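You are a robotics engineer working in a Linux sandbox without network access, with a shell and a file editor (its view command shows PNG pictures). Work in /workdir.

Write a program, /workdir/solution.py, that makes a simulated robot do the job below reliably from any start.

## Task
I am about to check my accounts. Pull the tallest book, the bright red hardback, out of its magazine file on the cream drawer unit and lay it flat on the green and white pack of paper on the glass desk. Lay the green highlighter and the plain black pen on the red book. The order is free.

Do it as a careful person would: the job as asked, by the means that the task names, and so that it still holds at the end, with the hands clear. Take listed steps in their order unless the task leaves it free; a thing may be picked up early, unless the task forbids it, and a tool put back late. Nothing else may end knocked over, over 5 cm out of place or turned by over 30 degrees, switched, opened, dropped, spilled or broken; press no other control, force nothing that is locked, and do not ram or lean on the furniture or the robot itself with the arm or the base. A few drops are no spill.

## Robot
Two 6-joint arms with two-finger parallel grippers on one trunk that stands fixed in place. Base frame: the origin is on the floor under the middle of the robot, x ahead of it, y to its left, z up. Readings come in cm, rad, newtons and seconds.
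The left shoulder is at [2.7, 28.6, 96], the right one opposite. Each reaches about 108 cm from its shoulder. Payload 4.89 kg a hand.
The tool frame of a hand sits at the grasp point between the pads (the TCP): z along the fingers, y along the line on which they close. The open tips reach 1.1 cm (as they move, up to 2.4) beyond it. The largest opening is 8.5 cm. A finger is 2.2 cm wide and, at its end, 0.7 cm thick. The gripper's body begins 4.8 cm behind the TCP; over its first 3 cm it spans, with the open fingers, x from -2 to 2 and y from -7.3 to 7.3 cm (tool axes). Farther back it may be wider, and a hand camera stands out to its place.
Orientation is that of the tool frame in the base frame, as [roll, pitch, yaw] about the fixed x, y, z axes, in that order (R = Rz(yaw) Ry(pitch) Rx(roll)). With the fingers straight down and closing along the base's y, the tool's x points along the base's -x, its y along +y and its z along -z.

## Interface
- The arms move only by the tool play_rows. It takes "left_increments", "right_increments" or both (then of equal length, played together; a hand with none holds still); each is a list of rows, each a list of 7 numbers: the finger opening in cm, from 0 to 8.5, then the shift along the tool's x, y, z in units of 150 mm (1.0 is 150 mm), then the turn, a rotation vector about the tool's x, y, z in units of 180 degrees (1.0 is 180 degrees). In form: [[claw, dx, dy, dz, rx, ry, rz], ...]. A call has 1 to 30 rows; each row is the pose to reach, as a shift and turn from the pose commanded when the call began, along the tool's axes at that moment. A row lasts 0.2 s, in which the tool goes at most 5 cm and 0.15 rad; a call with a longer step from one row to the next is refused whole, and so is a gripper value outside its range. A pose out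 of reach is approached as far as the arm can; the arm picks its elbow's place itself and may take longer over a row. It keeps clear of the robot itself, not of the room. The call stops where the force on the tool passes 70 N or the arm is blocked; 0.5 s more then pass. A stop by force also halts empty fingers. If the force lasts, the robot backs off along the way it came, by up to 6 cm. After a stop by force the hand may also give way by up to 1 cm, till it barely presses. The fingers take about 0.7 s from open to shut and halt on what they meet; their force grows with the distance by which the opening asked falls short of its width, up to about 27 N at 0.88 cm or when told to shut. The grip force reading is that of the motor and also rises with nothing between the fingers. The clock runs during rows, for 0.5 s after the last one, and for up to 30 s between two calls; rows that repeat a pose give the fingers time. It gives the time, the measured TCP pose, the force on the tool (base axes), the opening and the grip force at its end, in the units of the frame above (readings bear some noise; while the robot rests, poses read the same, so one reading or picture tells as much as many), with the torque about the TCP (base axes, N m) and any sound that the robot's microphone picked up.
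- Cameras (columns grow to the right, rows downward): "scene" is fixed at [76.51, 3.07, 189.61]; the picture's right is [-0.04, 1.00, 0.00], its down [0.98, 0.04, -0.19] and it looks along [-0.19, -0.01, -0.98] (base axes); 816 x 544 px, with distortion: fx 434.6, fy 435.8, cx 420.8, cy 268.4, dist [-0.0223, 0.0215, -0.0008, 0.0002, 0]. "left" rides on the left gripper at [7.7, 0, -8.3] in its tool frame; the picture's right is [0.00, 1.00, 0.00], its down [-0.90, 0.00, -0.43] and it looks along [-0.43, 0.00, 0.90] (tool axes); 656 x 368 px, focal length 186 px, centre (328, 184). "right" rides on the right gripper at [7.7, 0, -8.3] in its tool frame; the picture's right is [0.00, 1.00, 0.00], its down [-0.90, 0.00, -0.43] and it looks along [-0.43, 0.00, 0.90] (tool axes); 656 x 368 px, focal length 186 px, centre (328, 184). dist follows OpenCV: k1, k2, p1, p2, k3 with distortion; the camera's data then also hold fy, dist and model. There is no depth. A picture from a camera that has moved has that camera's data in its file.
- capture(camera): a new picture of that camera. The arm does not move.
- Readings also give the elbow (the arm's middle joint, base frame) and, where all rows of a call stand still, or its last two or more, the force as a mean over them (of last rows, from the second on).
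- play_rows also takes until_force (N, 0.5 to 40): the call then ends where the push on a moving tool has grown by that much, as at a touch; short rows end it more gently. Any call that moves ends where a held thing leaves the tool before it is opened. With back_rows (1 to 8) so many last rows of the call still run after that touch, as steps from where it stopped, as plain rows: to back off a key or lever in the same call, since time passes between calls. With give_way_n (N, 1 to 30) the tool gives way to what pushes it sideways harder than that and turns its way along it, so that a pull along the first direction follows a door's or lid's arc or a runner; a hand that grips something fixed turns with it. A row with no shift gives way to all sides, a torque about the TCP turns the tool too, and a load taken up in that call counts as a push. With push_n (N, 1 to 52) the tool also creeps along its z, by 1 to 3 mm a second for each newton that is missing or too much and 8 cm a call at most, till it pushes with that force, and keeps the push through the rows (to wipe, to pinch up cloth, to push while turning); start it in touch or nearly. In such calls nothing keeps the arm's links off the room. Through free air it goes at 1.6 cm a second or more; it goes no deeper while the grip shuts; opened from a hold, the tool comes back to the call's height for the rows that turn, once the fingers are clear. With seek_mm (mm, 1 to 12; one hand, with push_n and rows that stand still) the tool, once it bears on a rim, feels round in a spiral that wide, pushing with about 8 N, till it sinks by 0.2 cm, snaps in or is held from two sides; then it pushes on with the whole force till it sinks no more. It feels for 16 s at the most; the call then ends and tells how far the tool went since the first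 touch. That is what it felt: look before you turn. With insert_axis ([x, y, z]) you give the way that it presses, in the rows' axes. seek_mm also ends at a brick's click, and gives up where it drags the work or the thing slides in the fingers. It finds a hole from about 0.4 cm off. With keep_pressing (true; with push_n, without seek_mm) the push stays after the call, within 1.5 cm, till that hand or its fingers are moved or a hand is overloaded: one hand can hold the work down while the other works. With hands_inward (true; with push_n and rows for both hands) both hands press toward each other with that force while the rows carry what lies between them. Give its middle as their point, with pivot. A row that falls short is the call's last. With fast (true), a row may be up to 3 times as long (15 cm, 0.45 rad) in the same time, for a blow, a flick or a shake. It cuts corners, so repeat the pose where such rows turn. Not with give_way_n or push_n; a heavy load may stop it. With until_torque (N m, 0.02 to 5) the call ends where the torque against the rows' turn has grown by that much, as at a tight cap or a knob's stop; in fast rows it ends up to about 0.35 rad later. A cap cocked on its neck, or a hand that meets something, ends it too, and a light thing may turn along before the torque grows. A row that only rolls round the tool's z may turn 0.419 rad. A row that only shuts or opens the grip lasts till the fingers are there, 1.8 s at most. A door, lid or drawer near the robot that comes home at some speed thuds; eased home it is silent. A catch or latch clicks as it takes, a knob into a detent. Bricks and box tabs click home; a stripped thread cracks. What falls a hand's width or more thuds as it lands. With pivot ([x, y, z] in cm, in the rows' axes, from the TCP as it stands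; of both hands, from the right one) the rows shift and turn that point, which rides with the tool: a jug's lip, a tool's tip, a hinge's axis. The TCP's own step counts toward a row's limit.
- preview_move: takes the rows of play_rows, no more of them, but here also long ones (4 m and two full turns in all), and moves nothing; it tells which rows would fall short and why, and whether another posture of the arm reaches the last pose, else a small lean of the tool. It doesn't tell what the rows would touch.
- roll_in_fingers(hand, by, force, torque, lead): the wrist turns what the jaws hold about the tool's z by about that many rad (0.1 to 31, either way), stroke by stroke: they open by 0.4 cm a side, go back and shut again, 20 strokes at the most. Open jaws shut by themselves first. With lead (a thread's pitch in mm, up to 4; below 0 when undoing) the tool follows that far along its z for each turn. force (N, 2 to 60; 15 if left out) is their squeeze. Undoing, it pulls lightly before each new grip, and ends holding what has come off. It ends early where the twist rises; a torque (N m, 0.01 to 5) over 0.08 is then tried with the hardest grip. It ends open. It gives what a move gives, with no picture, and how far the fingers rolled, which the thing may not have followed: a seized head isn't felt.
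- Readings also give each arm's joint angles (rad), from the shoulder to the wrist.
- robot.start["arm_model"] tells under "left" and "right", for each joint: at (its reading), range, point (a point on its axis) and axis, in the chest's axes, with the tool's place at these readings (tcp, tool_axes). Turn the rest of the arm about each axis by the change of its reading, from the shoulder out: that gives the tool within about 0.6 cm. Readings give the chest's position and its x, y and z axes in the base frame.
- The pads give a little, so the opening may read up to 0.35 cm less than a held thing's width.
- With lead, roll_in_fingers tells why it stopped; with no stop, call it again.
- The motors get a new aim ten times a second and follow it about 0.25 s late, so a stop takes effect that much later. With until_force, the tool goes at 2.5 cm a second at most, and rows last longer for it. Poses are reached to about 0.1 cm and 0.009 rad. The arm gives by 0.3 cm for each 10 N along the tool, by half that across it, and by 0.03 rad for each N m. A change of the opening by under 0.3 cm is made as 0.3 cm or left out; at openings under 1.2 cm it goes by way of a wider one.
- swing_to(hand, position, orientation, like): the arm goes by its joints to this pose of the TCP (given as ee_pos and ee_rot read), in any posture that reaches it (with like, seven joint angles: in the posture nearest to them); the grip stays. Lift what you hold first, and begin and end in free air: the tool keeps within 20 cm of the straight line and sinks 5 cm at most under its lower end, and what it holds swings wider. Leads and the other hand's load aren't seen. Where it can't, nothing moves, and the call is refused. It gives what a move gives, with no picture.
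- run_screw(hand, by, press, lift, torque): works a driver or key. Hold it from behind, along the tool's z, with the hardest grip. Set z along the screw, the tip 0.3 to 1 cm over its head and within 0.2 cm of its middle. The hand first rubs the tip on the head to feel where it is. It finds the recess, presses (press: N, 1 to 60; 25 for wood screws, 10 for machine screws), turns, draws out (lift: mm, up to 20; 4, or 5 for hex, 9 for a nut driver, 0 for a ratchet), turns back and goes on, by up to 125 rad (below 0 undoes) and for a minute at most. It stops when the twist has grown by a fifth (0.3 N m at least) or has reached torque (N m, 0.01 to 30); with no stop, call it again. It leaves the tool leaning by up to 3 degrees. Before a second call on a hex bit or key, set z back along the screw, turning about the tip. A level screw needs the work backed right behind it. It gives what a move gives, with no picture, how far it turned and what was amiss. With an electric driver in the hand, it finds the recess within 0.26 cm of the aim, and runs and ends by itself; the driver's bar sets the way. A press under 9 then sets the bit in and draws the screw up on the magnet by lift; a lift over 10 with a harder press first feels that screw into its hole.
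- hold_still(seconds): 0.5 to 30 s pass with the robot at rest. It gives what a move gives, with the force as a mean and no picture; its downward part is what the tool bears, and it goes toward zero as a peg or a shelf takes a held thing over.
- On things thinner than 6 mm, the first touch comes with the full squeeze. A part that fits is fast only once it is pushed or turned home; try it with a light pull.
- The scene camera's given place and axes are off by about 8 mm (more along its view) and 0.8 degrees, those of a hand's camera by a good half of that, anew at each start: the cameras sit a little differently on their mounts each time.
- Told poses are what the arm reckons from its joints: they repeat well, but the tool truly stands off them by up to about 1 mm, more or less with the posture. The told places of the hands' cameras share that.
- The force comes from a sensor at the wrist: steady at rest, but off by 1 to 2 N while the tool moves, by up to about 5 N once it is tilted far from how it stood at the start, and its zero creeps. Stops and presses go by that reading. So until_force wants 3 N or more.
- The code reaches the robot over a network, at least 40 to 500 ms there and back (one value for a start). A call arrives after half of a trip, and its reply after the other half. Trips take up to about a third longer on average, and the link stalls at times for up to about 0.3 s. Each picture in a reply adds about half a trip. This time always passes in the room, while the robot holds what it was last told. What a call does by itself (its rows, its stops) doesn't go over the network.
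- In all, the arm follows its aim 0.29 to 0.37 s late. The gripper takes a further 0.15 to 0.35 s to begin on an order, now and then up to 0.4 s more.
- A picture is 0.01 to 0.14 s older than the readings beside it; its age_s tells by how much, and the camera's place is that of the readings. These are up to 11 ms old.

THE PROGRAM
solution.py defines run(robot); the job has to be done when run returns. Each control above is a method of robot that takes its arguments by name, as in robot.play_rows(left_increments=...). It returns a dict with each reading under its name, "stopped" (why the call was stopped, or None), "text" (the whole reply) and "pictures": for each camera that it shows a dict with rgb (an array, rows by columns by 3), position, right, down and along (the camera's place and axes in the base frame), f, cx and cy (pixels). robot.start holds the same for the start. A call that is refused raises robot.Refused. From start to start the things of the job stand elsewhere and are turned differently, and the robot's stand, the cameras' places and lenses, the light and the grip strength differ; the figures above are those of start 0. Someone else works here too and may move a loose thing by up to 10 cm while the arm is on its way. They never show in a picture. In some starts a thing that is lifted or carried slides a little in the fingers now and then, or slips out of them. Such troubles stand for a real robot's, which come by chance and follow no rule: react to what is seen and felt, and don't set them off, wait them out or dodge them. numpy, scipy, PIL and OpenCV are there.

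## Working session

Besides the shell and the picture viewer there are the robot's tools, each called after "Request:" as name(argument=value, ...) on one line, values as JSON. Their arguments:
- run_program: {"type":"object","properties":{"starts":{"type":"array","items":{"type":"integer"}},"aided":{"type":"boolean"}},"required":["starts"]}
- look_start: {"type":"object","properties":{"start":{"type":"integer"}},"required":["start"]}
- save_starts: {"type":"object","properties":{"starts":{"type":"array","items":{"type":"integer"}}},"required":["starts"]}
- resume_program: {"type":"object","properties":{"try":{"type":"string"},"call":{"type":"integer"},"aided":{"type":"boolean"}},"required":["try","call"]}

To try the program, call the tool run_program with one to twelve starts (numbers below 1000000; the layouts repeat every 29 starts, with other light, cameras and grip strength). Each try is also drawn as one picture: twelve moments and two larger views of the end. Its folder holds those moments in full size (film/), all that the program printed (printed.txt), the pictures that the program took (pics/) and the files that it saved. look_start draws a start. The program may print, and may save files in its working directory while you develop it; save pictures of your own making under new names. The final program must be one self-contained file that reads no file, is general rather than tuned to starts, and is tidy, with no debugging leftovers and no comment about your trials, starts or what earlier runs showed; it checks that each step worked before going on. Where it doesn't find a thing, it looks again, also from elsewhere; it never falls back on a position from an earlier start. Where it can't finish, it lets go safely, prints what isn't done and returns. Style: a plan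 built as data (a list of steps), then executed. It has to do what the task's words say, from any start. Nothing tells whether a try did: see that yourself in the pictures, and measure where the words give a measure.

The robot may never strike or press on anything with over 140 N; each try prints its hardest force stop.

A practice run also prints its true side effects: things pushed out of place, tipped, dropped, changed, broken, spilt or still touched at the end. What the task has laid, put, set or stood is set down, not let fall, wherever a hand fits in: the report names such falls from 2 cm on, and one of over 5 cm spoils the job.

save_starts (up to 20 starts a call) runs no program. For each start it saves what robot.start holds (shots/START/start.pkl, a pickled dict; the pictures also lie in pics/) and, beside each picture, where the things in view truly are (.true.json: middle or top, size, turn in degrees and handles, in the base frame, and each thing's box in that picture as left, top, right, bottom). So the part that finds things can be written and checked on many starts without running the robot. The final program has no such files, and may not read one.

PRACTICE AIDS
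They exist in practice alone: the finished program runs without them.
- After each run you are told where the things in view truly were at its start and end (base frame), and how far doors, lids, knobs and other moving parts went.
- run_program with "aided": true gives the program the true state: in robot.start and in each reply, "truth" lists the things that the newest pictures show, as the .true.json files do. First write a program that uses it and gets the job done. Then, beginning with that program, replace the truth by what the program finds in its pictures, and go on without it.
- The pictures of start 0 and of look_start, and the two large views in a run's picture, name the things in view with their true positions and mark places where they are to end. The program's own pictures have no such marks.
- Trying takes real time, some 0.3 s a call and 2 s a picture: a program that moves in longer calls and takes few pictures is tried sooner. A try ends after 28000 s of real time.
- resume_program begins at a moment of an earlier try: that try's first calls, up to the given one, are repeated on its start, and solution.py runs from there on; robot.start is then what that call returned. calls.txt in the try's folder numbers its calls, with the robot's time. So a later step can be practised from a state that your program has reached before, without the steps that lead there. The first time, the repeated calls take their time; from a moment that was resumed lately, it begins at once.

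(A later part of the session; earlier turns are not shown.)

View /workdir/v/m0.jpg

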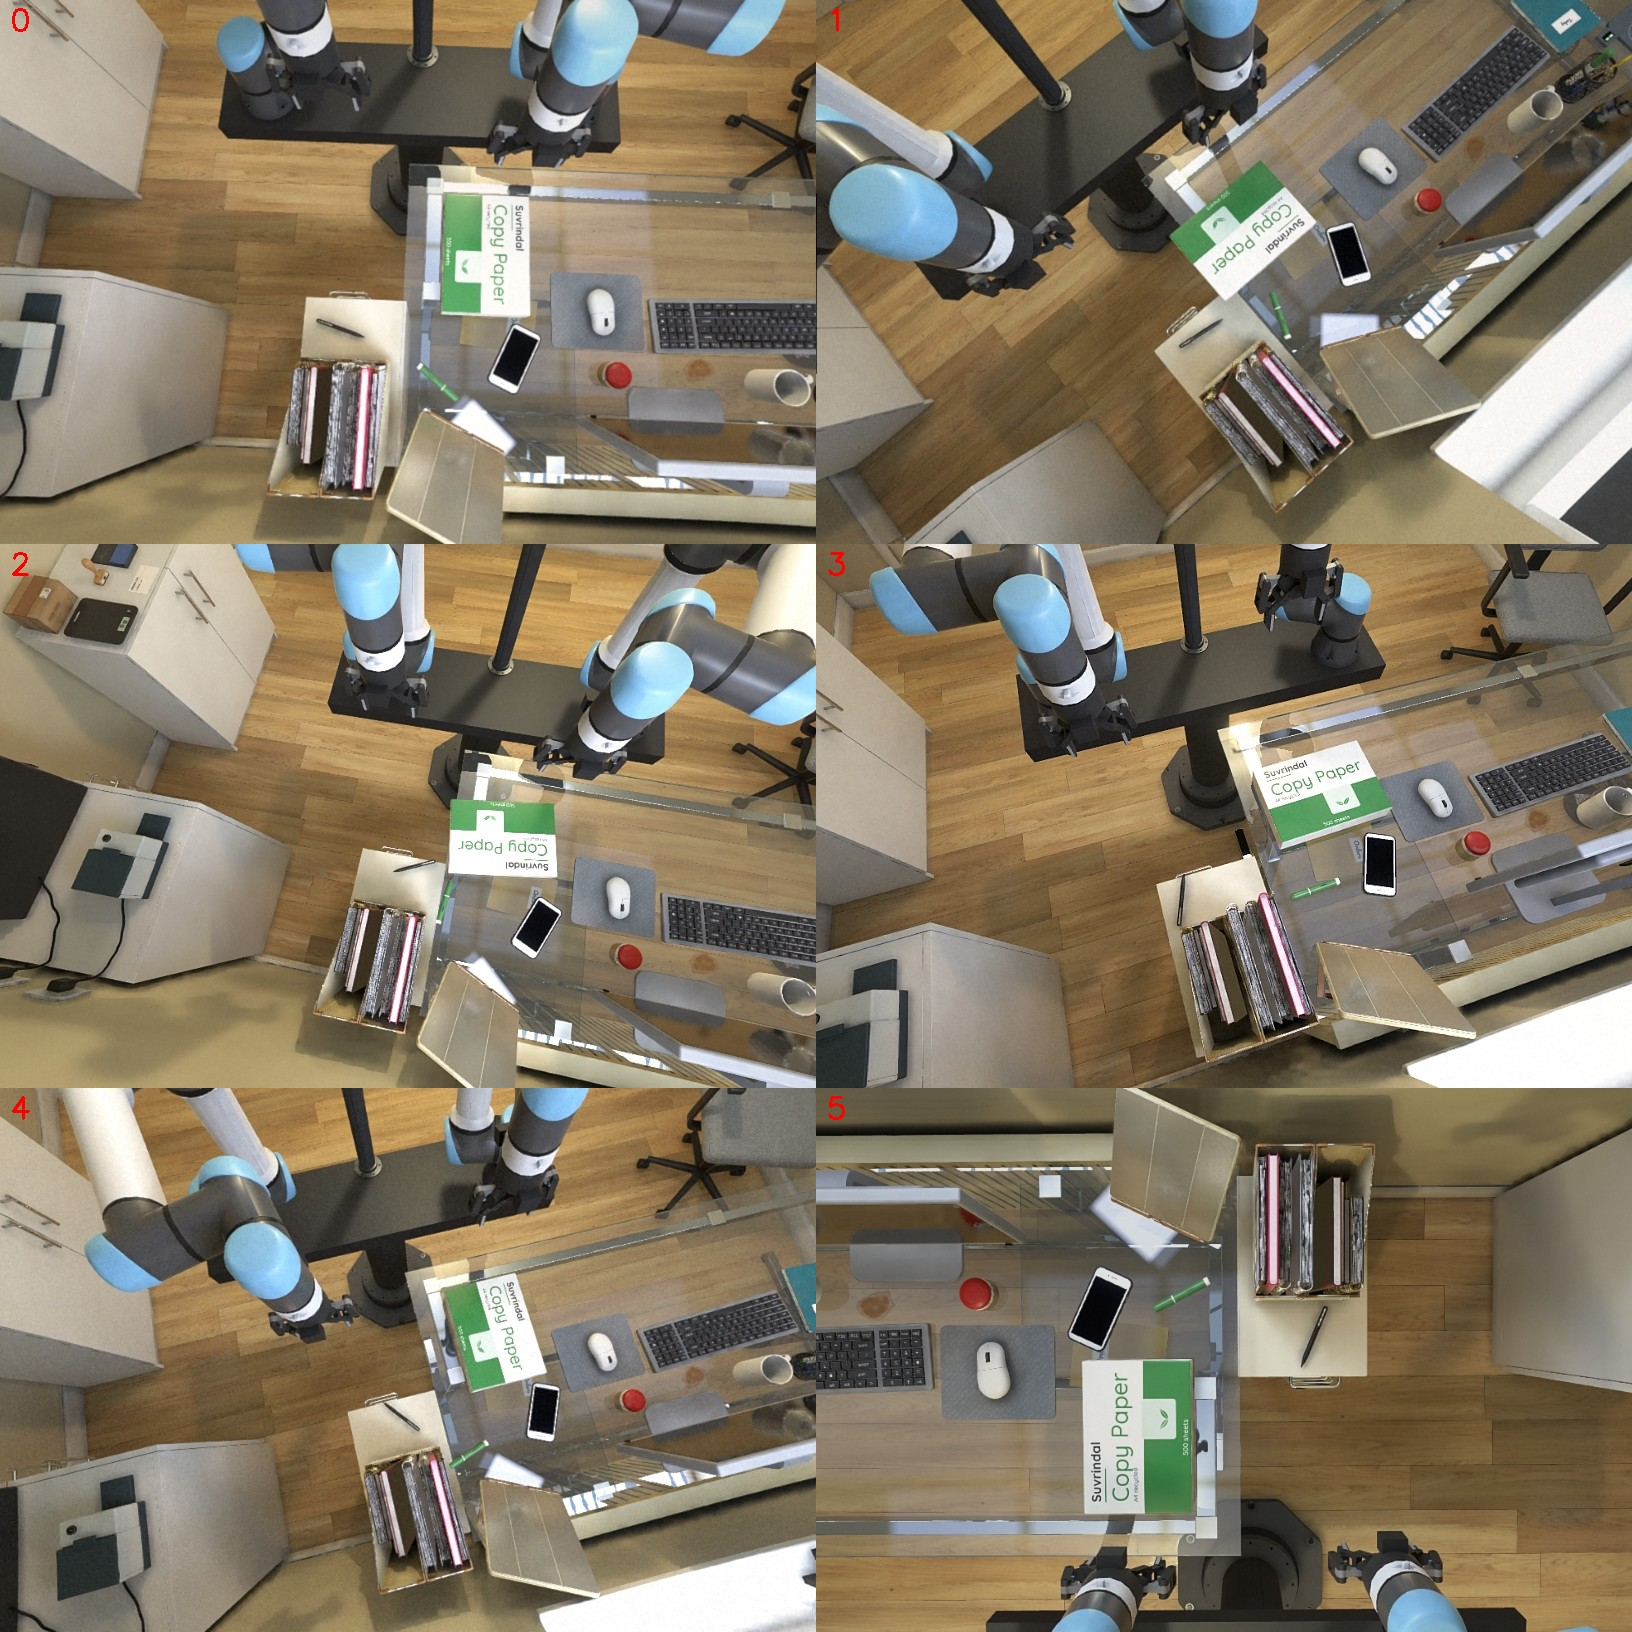

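View /workdir/v/z0.png

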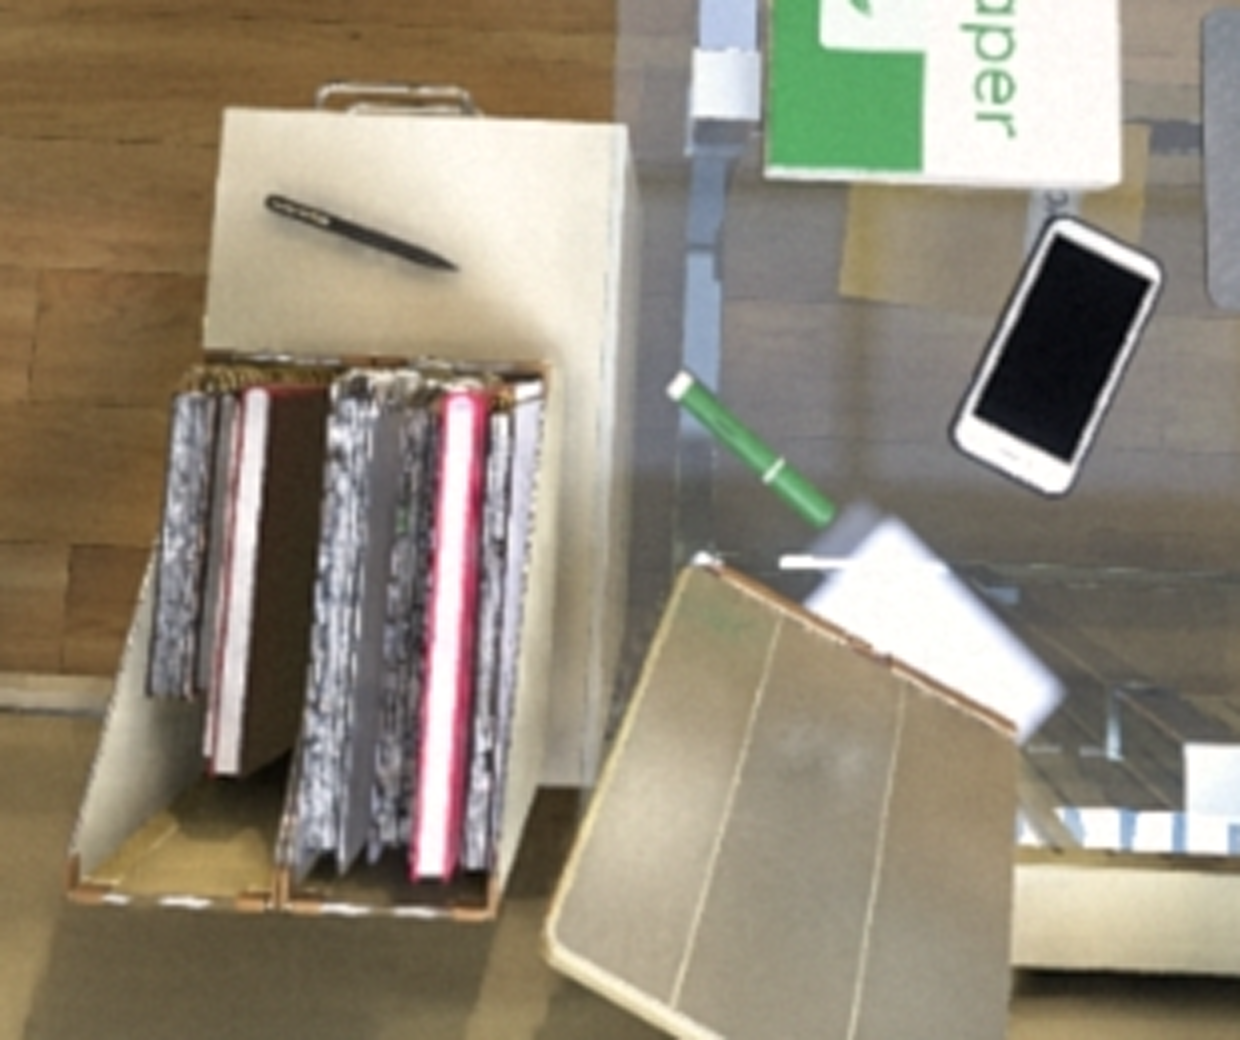

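View /workdir/v/z1.png

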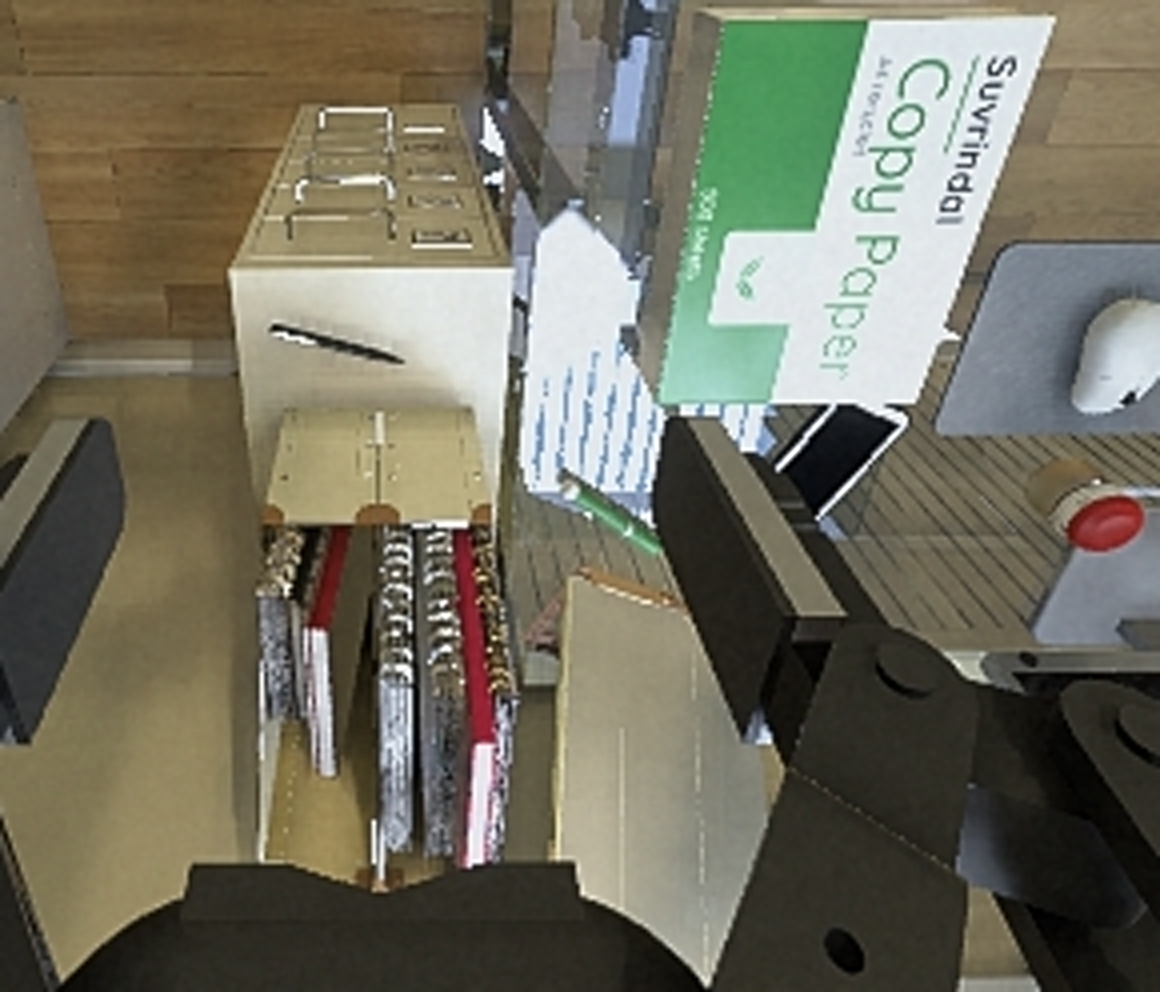

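View /workdir/v/m1.jpg

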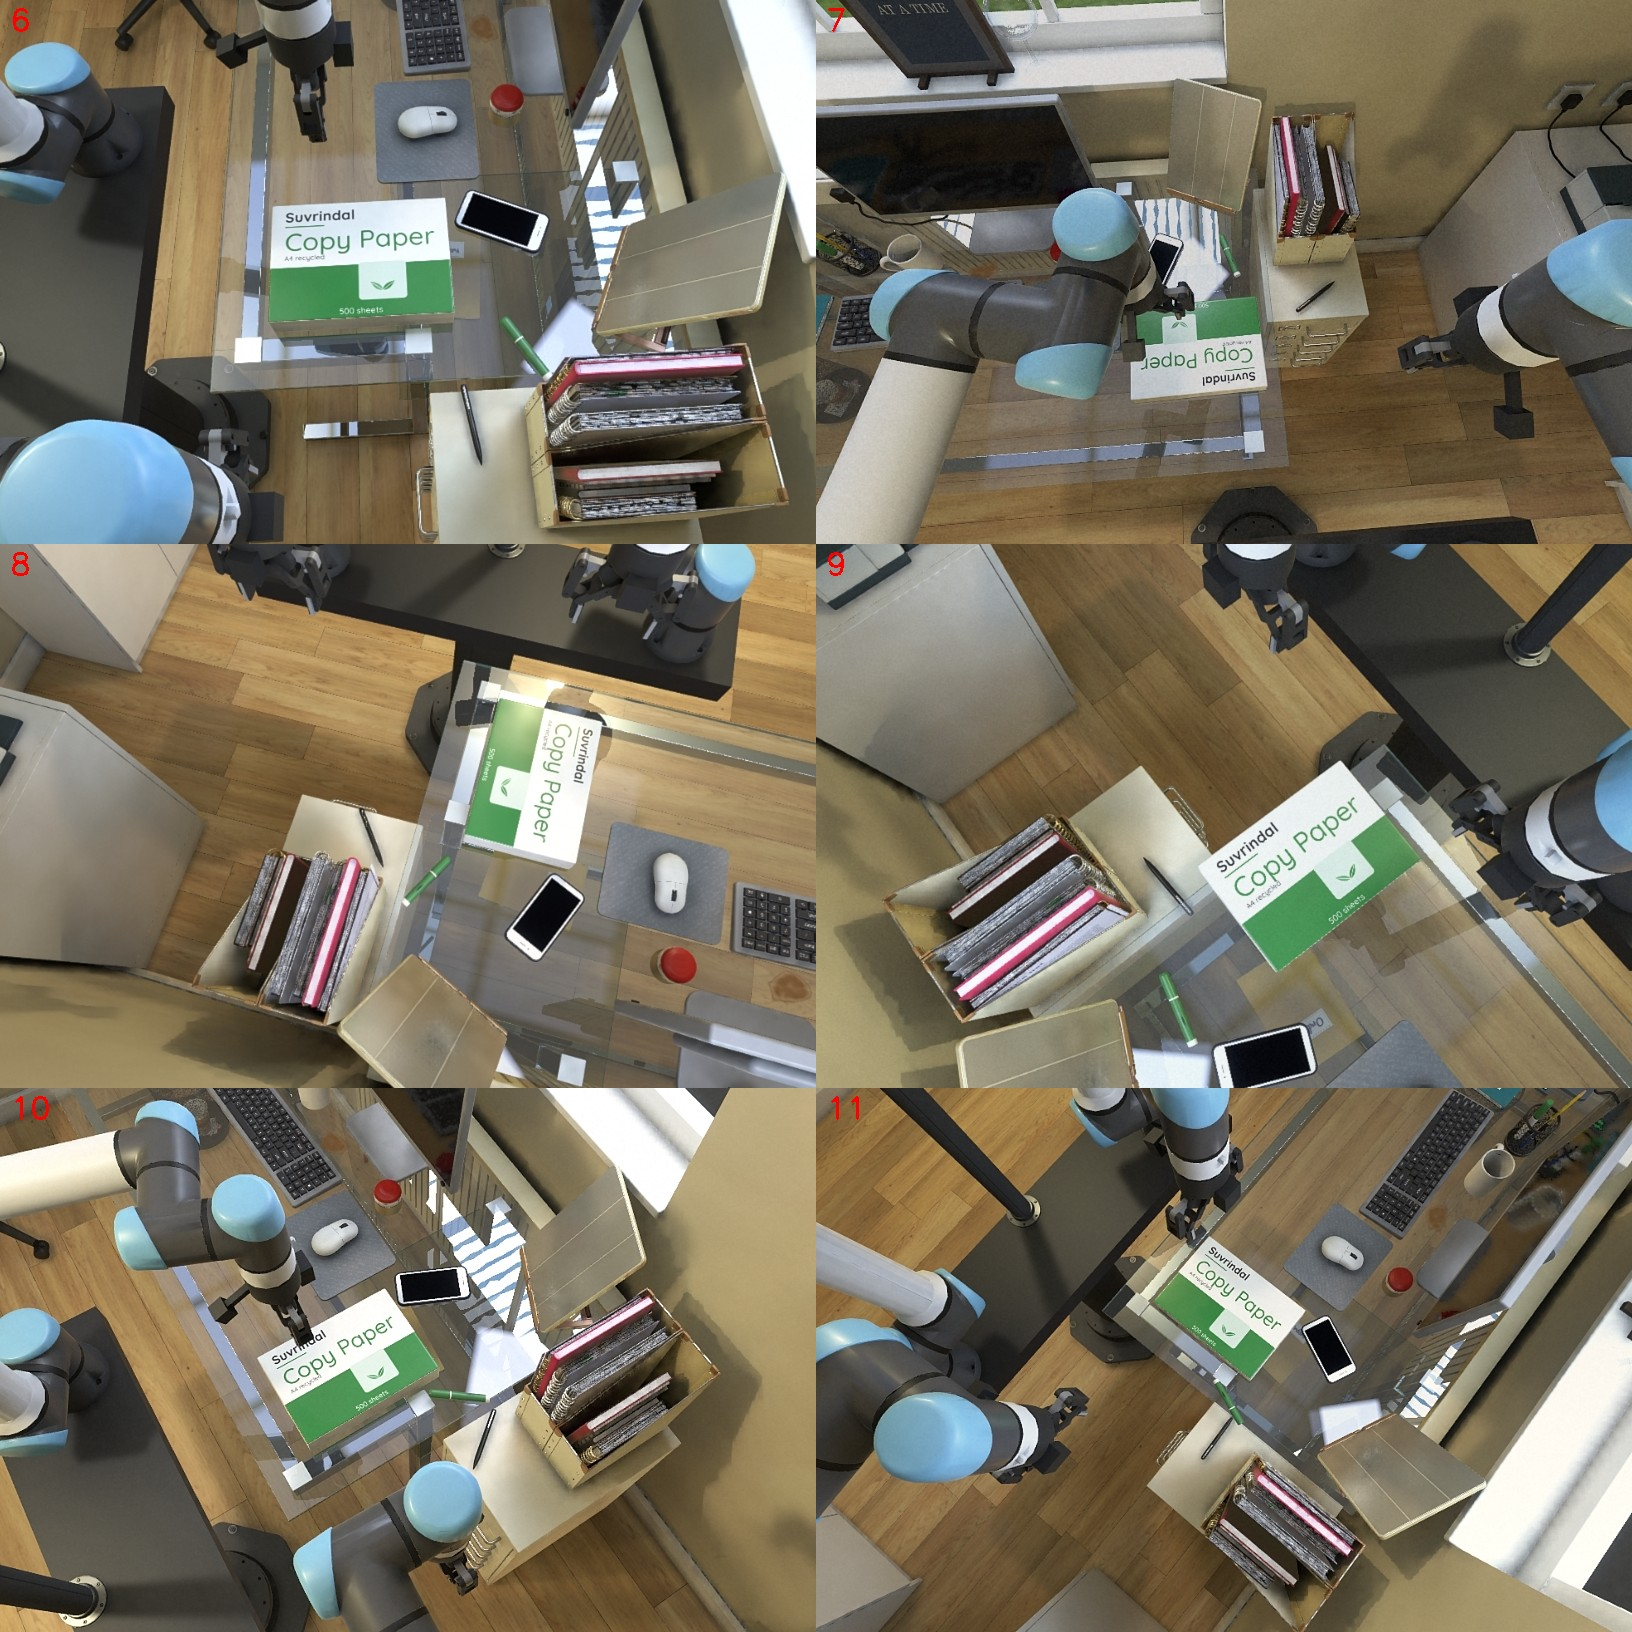

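View /workdir/v/m3.jpg

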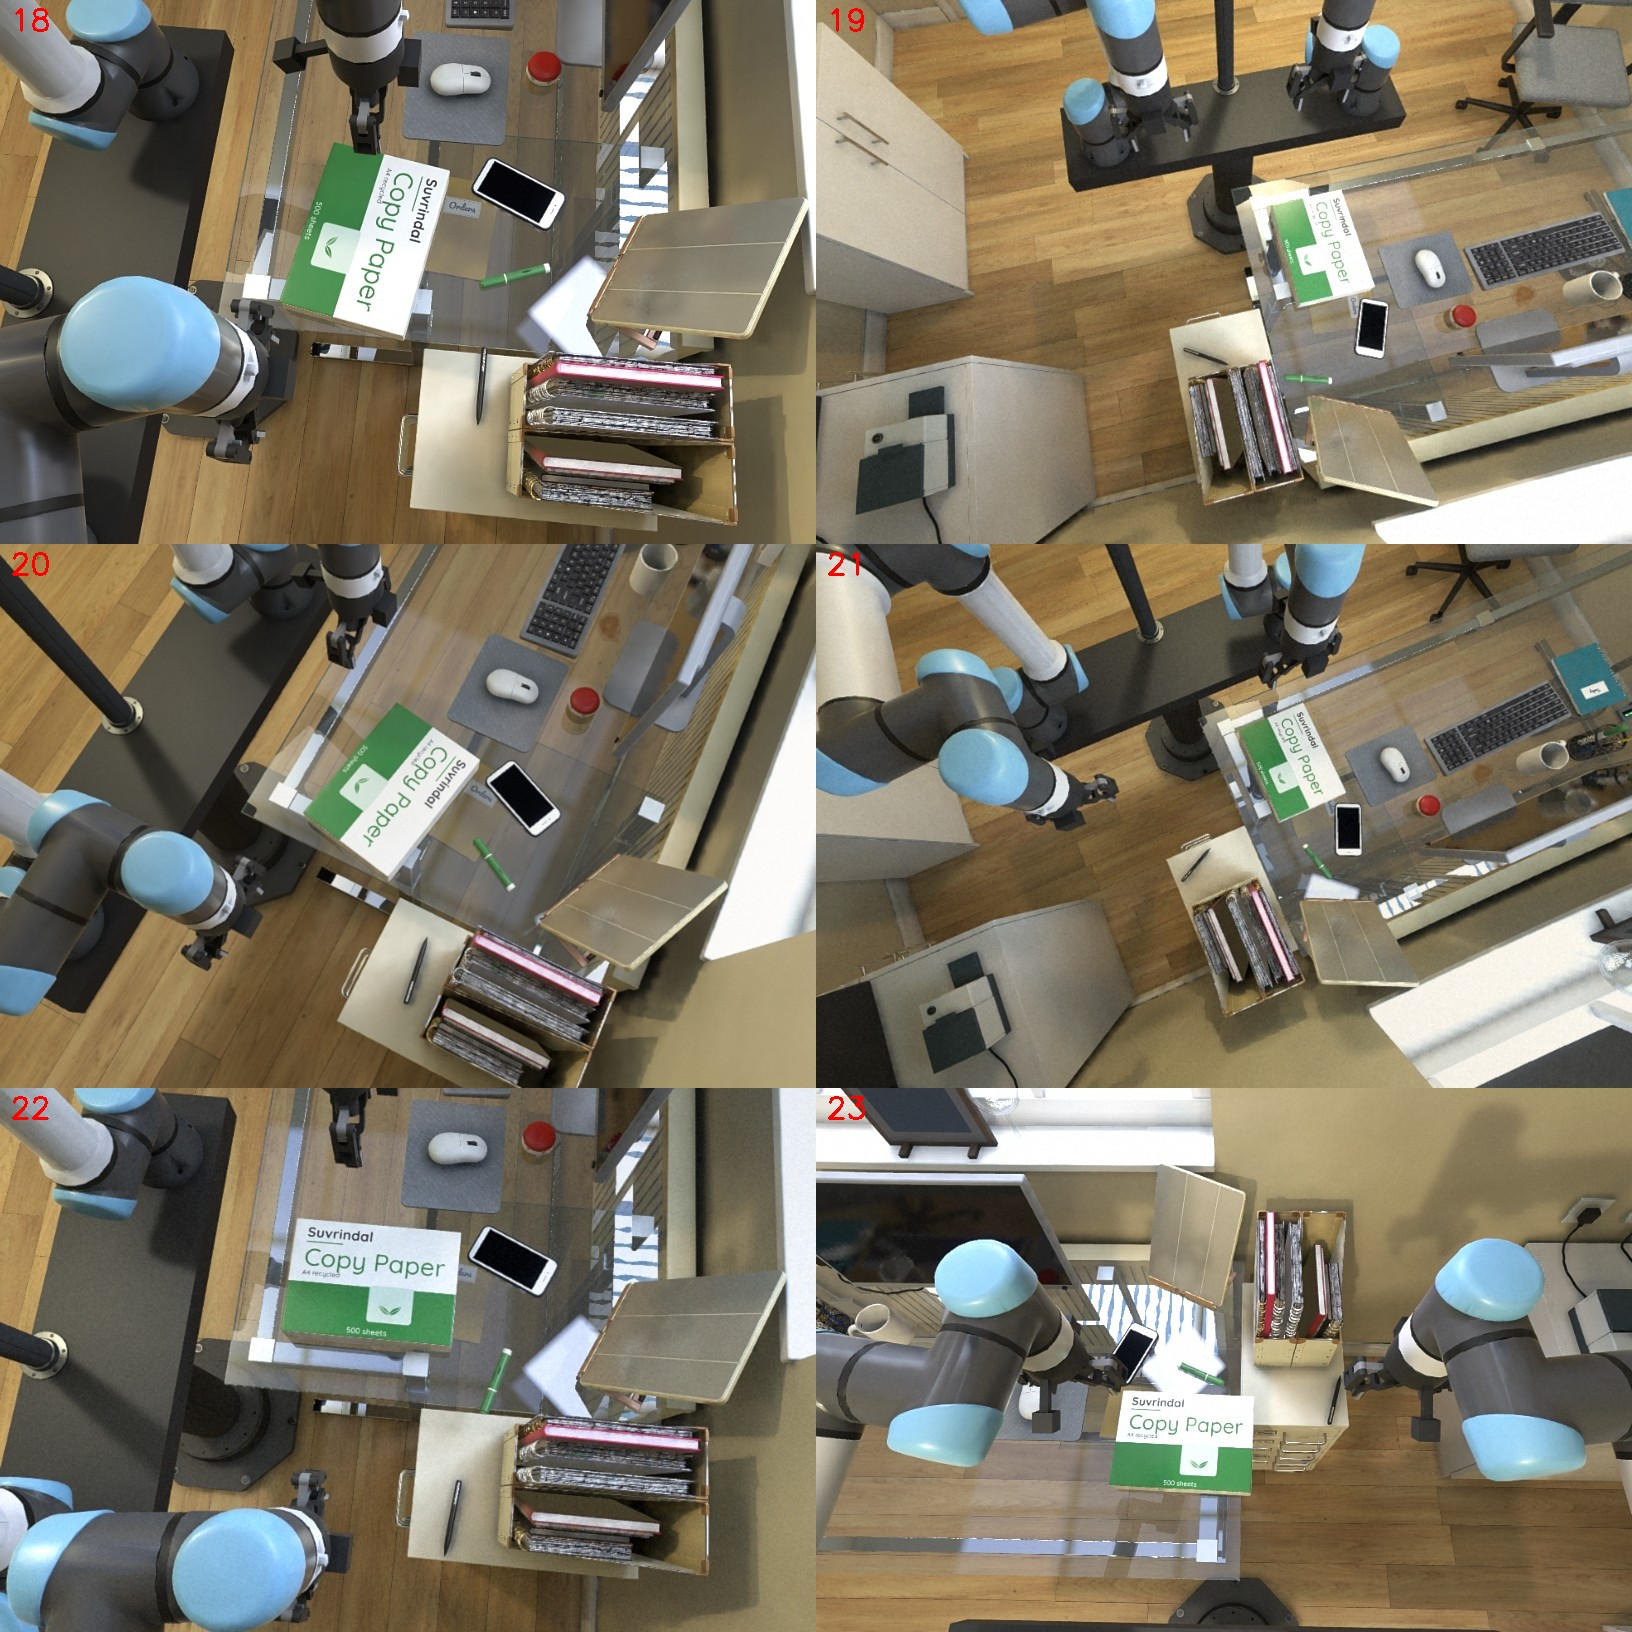

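```bash
mkdir -p /workdir/dev; cd /workdir/dev; cat > kin.py <<'E'
import numpy as np, pickle
from scipy.spatial.transform import Rotation as Rot
def rotv(v): return Rot.from_rotvec(v).as_matrix()
class Arm:
    def __init__(s, start, side):
        m=start['arm_model'][side]
        s.at=np.array(m['at']); s.rng=np.array(m['range']); 
        C=np.array(start['chest axes']).T; c=np.array(start['chest position'])
        s.pt=np.array(m['point'])@C.T+c; ax=np.array(m['axis'])@C.T
        n=np.linalg.norm(ax,axis=1); s.ax=ax/np.where(n>0,n,1)[:,None]
        s.tcp=C@np.array(m['tcp'])+c; s.R=C@np.array(m['tool_axes']).T
    def fk(s,q):
        R=np.eye(3); t=np.zeros(3); pts=[]; axs=[]
        for i in range(7):
            p=R@s.pt[i]+t; a=R@s.ax[i]; pts.append(p); axs.append(a)
            D=rotv(a*(q[i]-s.at[i])); R=D@R; t=D@(t-p)+p
        return R@s.tcp+t, R@s.R, np.array(pts), np.array(axs)
    def ik(s,p,R,q0,it=60):
        q=np.array(q0,float)
        for k in range(it):
            P,M,pts,axs=s.fk(q)
            e=np.r_[(p-P)/30, Rot.from_matrix(R@M.T).as_rotvec()]
            if np.linalg.norm(e)<1e-4: return q,True
            J=np.vstack([np.cross(axs,P-pts).T/30,axs.T])
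            dq=J.T@np.linalg.solve(J@J.T+1e-3*np.eye(6),e)
            dq*=min(1,0.4/np.abs(dq).max())
            q=np.clip(q+dq,s.rng[:,0],s.rng[:,1])
        return q,False
    def allik(s,p,R,n=40,seed=0):
        rs=np.random.RandomState(seed); out=[]
        for k in range(n):
            q0=rs.uniform(s.rng[:,0],s.rng[:,1]); q0[0]=rs.uniform(-0.5,1.3); q0[1]=rs.uniform(-.3,1.3)
            q,ok=s.ik(p,R,q0)
            if ok and not any(np.abs(q-o).max()<0.05 for o in out): out.append(q)
        return out
def load(s): return pickle.load(open(f'/workdir/shots/{s}/start.pkl','rb'))
def frame(z,x):
    z=np.array(z,float); z/=np.linalg.norm(z); x=np.array(x,float); x-=z*(x@z); x/=np.linalg.norm(x)
    return np.column_stack([x,np.cross(z,x),z])
E
cat > t1.py <<'E'
from kin import *
np.set_printoptions(precision=2,suppress=True,linewidth=200)
d=load(0); d4=load(4)
for side in ['right','left']:
    A=Arm(d,side)
    P,M,_,_=A.fk(d4[side+'_joint angles']); print(P,d4[side+'_ee_pos'])
A=Arm(d,'right')
for th in [30,45,60,75,90]:
  t=np.radians(th)
  R=frame([np.sin(t),0,-np.cos(t)],[1,0,1])
  for p in [(94,-2.8,102),(94,-2.8,115),(94,-2.8,125),(94,-2.8,135),(89,-2.8,125),(85,-2.8,135)]:
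    print(th,p,A.allik(np.array(p),R,16))
E
python3 t1.py
```

```text
[ 53.56 -16.62 118.54] [53.53, -16.64, 118.58]
[ 42.54  20.9  124.02] [42.58, 20.88, 124.06]
30 (94, -2.8, 102) [array([ 0.32,  1.03,  0.  ,  0.54,  2.07,  1.73, -2.86])]
30 (94, -2.8, 115) []
30 (94, -2.8, 125) []
30 (94, -2.8, 135) []
30 (89, -2.8, 125) []
30 (85, -2.8, 135) []
45 (94, -2.8, 102) [array([ 0.34,  0.94,  0.  ,  0.85,  2.55,  1.81, -2.9 ])]
45 (94, -2.8, 115) [array([ 0.34,  0.91,  0.  ,  0.58,  2.25,  1.81, -2.9 ])]
45 (94, -2.8, 125) []
45 (94, -2.8, 135) []
45 (89, -2.8, 125) [array([ 0.36,  0.79,  0.  ,  0.55,  2.08,  1.82, -2.88])]
45 (85, -2.8, 135) [array([ 0.38,  0.83,  0.  ,  0.19,  1.77,  1.84, -2.87])]
60 (94, -2.8, 102) [array([ 0.36,  0.96,  0.  ,  0.99,  2.97,  1.88, -2.96])]
60 (94, -2.8, 115) [array([ 0.36,  0.87,  0.  ,  0.83,  2.72,  1.88, -2.96])]
60 (94, -2.8, 125) [array([ 0.36,  0.87,  0.  ,  0.58,  2.46,  1.88, -2.96])]
60 (94, -2.8, 135) []
60 (89, -2.8, 125) [array([ 0.38,  0.71,  0.  ,  0.85,  2.58,  1.9 , -2.94])]
60 (85, -2.8, 135) [array([ 0.4 ,  0.63,  0.  ,  0.72,  2.37,  1.92, -2.93])]
75 (94, -2.8, 102) [array([ 0.37,  1.05,  0.  ,  1.  ,  3.35,  1.92, -3.04]), array([ 0.37,  1.11,  0.  ,  0.39, -0.35, -1.92,  0.1 ])]
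75 (94, -2.8, 115) [array([ 0.37,  0.92,  0.  ,  0.92,  3.12,  1.92, -3.04])]
75 (94, -2.8, 125) [array([ 0.37,  0.87,  0.  ,  0.75,  2.91,  1.92, -3.04])]
75 (94, -2.8, 135) [array([ 0.37,  0.91,  0.  ,  0.41,  2.61,  1.92, -3.04])]
75 (89, -2.8, 125) [array([ 0.39,  0.74,  0.  ,  0.98,  3.01,  1.95, -3.03])]
75 (85, -2.8, 135) [array([ 0.42,  0.62,  0.  ,  0.92,  2.83,  1.97, -3.03])]
90 (94, -2.8, 102) [array([ 0.37,  0.98,  0.  ,  0.79,  0.2 , -1.94, -0.  ])]
90 (94, -2.8, 115) [array([ 0.37,  0.96,  0.  ,  0.5 , -0.12, -1.94, -0.  ])]
90 (94, -2.8, 125) []
90 (94, -2.8, 135) []
90 (89, -2.8, 125) [array([ 0.4 ,  0.84,  0.  ,  0.46, -0.27, -1.97, -0.  ])]
90 (85, -2.8, 135) []
```

```bash
cd /workdir/dev; cat > base.py <<'E'
import numpy as np, cv2, pickle
from scipy.spatial.transform import Rotation as Rot
np.set_printoptions(precision=2,suppress=True,linewidth=200)
def frame(z,x):
    z=np.array(z,float); z/=np.linalg.norm(z); x=np.array(x,float); x-=z*(x@z); x/=np.linalg.norm(x)
    return np.column_stack([x,np.cross(z,x),z])
def rotv(v): return Rot.from_rotvec(v).as_matrix()
class B:
    def __init__(s,robot):
        s.r=robot; s.st=dict(robot.start); s.gap={h:min(8.5,s.st[h+'_finger_gap']) for h in('left','right')}; s.n=0; s.log=[]
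    def up(s,rep,tag=''):
        s.st.update(rep); 
        return rep
    def pose(s,h): return np.array(s.st[h+'_ee_pos']),Rot.from_euler('xyz',s.st[h+'_ee_rot']).as_matrix()
    def show(s,h,tag=''):
        t=s.st; p,R=s.pose(h)
        print(tag,'t',t['time'],'p',p,'z',R[:,2],'F',t[h+'_force'],'T',t[h+'_torque'],'gap',t[h+'_finger_gap'],t[h+'_finger_force'],'q',np.array(t[h+'_joint angles']),t.get('stopped'))
    def move(s,h,p=None,R=None,gap=None,step=3.,turn=0.12,hold=0,**kw):
        p0,R0=s.pose(h); p=p0 if p is None else np.array(p,float); R=R0 if R is None else R
        if gap is not None: s.gap[h]=gap
        rv=Rot.from_matrix(R0.T@R).as_rotvec()
        n=int(max(1,np.ceil(np.linalg.norm(p-p0)/step),np.ceil(np.linalg.norm(rv)/turn)))
        path=[(p0+(p-p0)*k/n,R0@rotv(rv*k/n)) for k in range(1,n+1)]+[(p,R)]*hold
        return s.path(h,path,**kw)
    def path(s,h,path,**kw):
        for i in range(0,len(path),30):
            p0,R0=s.pose(h)
            rows=[[s.gap[h],*(R0.T@(p-p0)/15),*(Rot.from_matrix(R0.T@R).as_rotvec()/np.pi)] for p,R in path[i:i+30]]
            rep=s.up(s.r.play_rows(**{h+'_increments':[[float(v) for v in r] for r in rows]},**kw))
            if rep['stopped']: break
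        s.show(h,'move'); return rep
    def swing(s,h,p,R,like=None):
        kw={} if like is None else dict(like=[float(v) for v in like])
        rep=s.up(s.r.swing_to(hand=h,position=[float(v) for v in p],orientation=[float(v) for v in Rot.from_matrix(R).as_euler('xyz')],**kw)); s.show(h,'swing'); return rep
    def cap(s,c,tag):
        rep=s.r.capture(camera=c); pickle.dump(rep,open(f'{tag}.pkl','wb')); return rep
def truth(rep,name):
    return [t for t in rep['truth'] if t['name'].startswith(name)][0]
E
cat > e1.py <<'E'
def run(robot):
    b=B(robot)
    print(robot.start.keys(), robot.start['truth'])
    rep=b.move('left',[40,40,125])
    print(rep.keys(), rep['pictures'].keys()); print(rep['text'])
    t=np.radians(45)
    R=frame([np.sin(t),0,-np.cos(t)],[1,0,1])
    rep=b.swing('right',[60,-8,112],R,like=[0.34,0.3,0,1.5,2.55,1.81,-2.9]); print(rep['text'])
    rep=b.cap('right','a'); print(rep['text'])
    b.move('right',[76,-7.8,112]); b.cap('right','b')
    b.move('right',[83,-7.8,108]); b.cap('right','c')
    b.move('right',[62,-25,108]); 
    b.move('right',[66,-35,100],frame([.6,.6,-.5],[0,0,1])); b.cap('right','d')
    b.move('right',[58,-15,105],frame([.7,.0,-.7],[0,0,1]));
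    b.move('right',[60,-15,92],frame([.7,.0,-.7],[0,0,1])); b.cap('right','e')
    b.move('right',[58,-15,108])
    b.move('right',[66,5,100],frame([.6,.0,-.8],[0,0,1])); b.cap('right','f')
    b.cap('scene','g')
E
cat base.py e1.py > ../solution.py
```

```text
(no output)
```

Request:
run_program(starts=[0], aided=true)

```text
start 0: the program ran to its end; ended at 27 s after 17 calls; force stops 0; side effects: none; picture: runs/003_start0/film.png
truly, at the start (base frame, cm): red hardback notebook middle [89.0, -7.8, 86.4], turned 0.0 degrees; ream of paper middle [50.0, 18.0, 82.6], turned 0.0 degrees; plain black pen middle [68.9, -19.1, 69.7], turned 73.0 degrees; highlighter middle [81.4, 7.2, 80.8], turned 51.0 degrees
truly, at the end (base frame, cm): red hardback notebook middle [89.0, -7.8, 86.4], turned 0.0 degrees; ream of paper middle [50.0, 18.0, 82.6], turned 0.0 degrees; plain black pen middle [68.9, -19.1, 69.7], turned 73.0 degrees; highlighter middle [81.4, 7.2, 80.8], turned 51.0 degrees; plastic folder middle [89.2, -5.3, 85.1], turned 0.0 degrees; maroon notebook middle [89.4, -6.1, 84.9], turned 0.0 degrees; mobile phone middle [75.0, 25.8, 80.5], turned -115.0 degrees; red hardback notebook cover middle [89.3, -8.4, 86.5], turned to -0.0 degrees (shut 0.0, open 185.0); maroon notebook cover middle [89.8, -6.7, 85.0], turned to 0.0 degrees (shut 0.0, open 180.0); lilac notebook middle [89.1, -9.9, 85.0], turned -1.0 degrees; lilac notebook cover middle [89.8, -10.9, 84.8], turned to 0.0 degrees (shut 0.0, open 180.0); white notebook middle [89.3, -13.3, 84.3], turned 0.0 degrees; tablet cover middle [99.1, 10.5, 94.3], turned to -0.0 degrees (shut 0.0, open 180.0); tablet middle [99.5, 10.4, 94.1], turned -115.0 degrees;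 white notebook cover middle [89.9, -14.3, 84.4], turned to 0.0 degrees (shut 0.0, open 180.0); magazine file middle [89.5, -9.9, 85.0], turned -90.0 degrees
truly, parts that move: red hardback notebook cover turns from 0 (shut) to 185 (open) degrees: -0 at the start, -0 to -0 on the way, -0 at the end; maroon notebook cover turns from 0 (shut) to 180 (open) degrees: 0 at the start, 0 to 0 on the way, 0 at the end; lilac notebook cover turns from 0 (shut) to 180 (open) degrees: 0 at the start, 0 to 0 on the way, 0 at the end; white notebook cover turns from 0 (shut) to 180 (open) degrees: 0 at the start, 0 to 0 on the way, 0 at the end; red diary cover turns from 0 (shut) to 185 (open) degrees: -0 at the start, -0 to -0 on the way, -0 at the end; pink exercise book cover turns from 0 (shut) to 185 (open) degrees: -0 at the start, -0 to -0 on the way, -0 at the end; tablet cover turns from 0 (shut) to 180 (open) degrees: -0 at the start, -0 to -0 on the way, -0 at the end; small brown notebook cover turns from 0 (shut) to 180 (open) degrees: -0 at the start, -0 to -0 on the way, -0 at the end
.0]
right_finger_gap: 8.53
right_finger_force: 0.0
right_joint angles: [0.419, -0.192, 0.0, 1.442, 1.25, 1.567, 0.419]
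right_elbow: [-1.69, -44.71, 137.69]
left joints allow a turn about the tool's z of: [2.618, -3.316]
chest position: [-0.01, 0.01, 96.0]
chest axes: [[1.0, 0.0, 0.0], [0.0, 1.0, 0.0], [0.0, 0.0, 1.0]]
swing t 7.1 p [ 59.96  -7.98 111.97] z [ 0.71 -0.   -0.71] F [-3.0, 2.8, -0.1] T [-0.27, -0.34, -0.29] gap 8.53 0.1 q [ 0.47  0.12  0.    1.87  2.71  1.9  -2.79] None
time: 7.1
left_ee_pos: [40.05, 39.98, 125.04]
left_ee_rot: [3.141, 0.0, -3.141]
left_force: [-0.5, -0.4, -0.3]
left_torque: [0.06, -0.08, 0.01]
left_finger_gap: 8.53
left_finger_force: 0.0
left_joint angles: [-0.344, -0.372, 0.0, 1.587, 1.215, 1.571, -0.346]
left_elbow: [-8.31, 36.1, 135.58]
right_ee_pos: [59.96, -7.98, 111.97]
right_ee_rot: [-3.14, -0.787, -0.003]
right_force: [-3.0, 2.8, -0.1]
right_torque: [-0.27, -0.34, -0.29]
right_finger_gap: 8.53
right_finger_force: 0.1
right_joint angles: [0.475, 0.117, 0.0, 1.869, 2.714, 1.901, -2.791]
right_elbow: [10.11, -39.09, 138.2]
chest position: [-0.01, 0.01, 96.0]
chest axes: [[1.0, 0.0, 0.0], [0.0, 1.0, 0.0], [0.0, 0.0, 1.0]]
taken
move t 9.7 p [ 76.02  -7.76 112.05] z [ 0.71  0.   -0.71] F [-2.9, 3.0, -0.3] T [-0.3, -0.35, -0.32] gap 8.53 0.0 q [ 0.36  0.41  0.    1.48  2.65  1.82 -2.88] None
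move t 11.7 p [ 83.    -7.82 107.99] z [ 0.71  0.   -0.71] F [-3.2, 2.8, 0.3] T [-0.29, -0.31, -0.3] gap 8.53 0.1 q [ 0.32  0.58  0.    1.33  2.67  1.8  -2.91] None
move t 15.2 p [ 62.02 -24.85 108.05] z [ 0.71 -0.   -0.71] F [-2.5, 2.9, 0.5] T [-0.28, -0.21, -0.31] gap 8.53 0.0 q [ 0.1  -0.    0.    2.12  2.9   1.64 -3.06] None
move t 16.3 p [ 62.03 -24.86 108.03] z [ 0.71 -0.   -0.71] F [-2.8, 3.1, 0.1] T [-0.32, -0.29, -0.34] gap 8.53 0.1 q [ 0.1  -0.    0.    2.12  2.9   1.64 -3.06] None
move t 18.5 p [ 57.98 -14.93 104.94] z [ 0.71  0.   -0.71] F [-2.6, 2.3, 0.1] T [-0.22, -0.28, -0.23] gap 8.53 0.1 q [ 0.35  0.07  0.    2.13  2.96  1.82 -2.88] None
move t 20.4 p [ 60.04 -15.05  92.07] z [ 0.71 -0.   -0.71] F [-2.9, 2.8, 0.5] T [-0.29, -0.28, -0.3] gap 8.53 0.1 q [ 0.33  0.38  0.    2.2   3.34  1.81 -2.9 ] None
move t 23.0 p [ 57.98 -14.95 107.93] z [ 0.71 -0.   -0.71] F [-2.4, 3.4, -0.3] T [-0.33, -0.31, -0.36] gap 8.53 0.1 q [ 0.35  0.03  0.    2.09  2.87  1.82 -2.88] None
move t 26.3 p [66.    4.93 99.93] z [ 0.6 -0.  -0.8] F [-1.8, 2.2, 0.2] T [-0.26, -0.21, -0.21] gap 8.53 0.0 q [ 0.59  0.52  0.    1.55  2.63  1.92 -2.65] None
```

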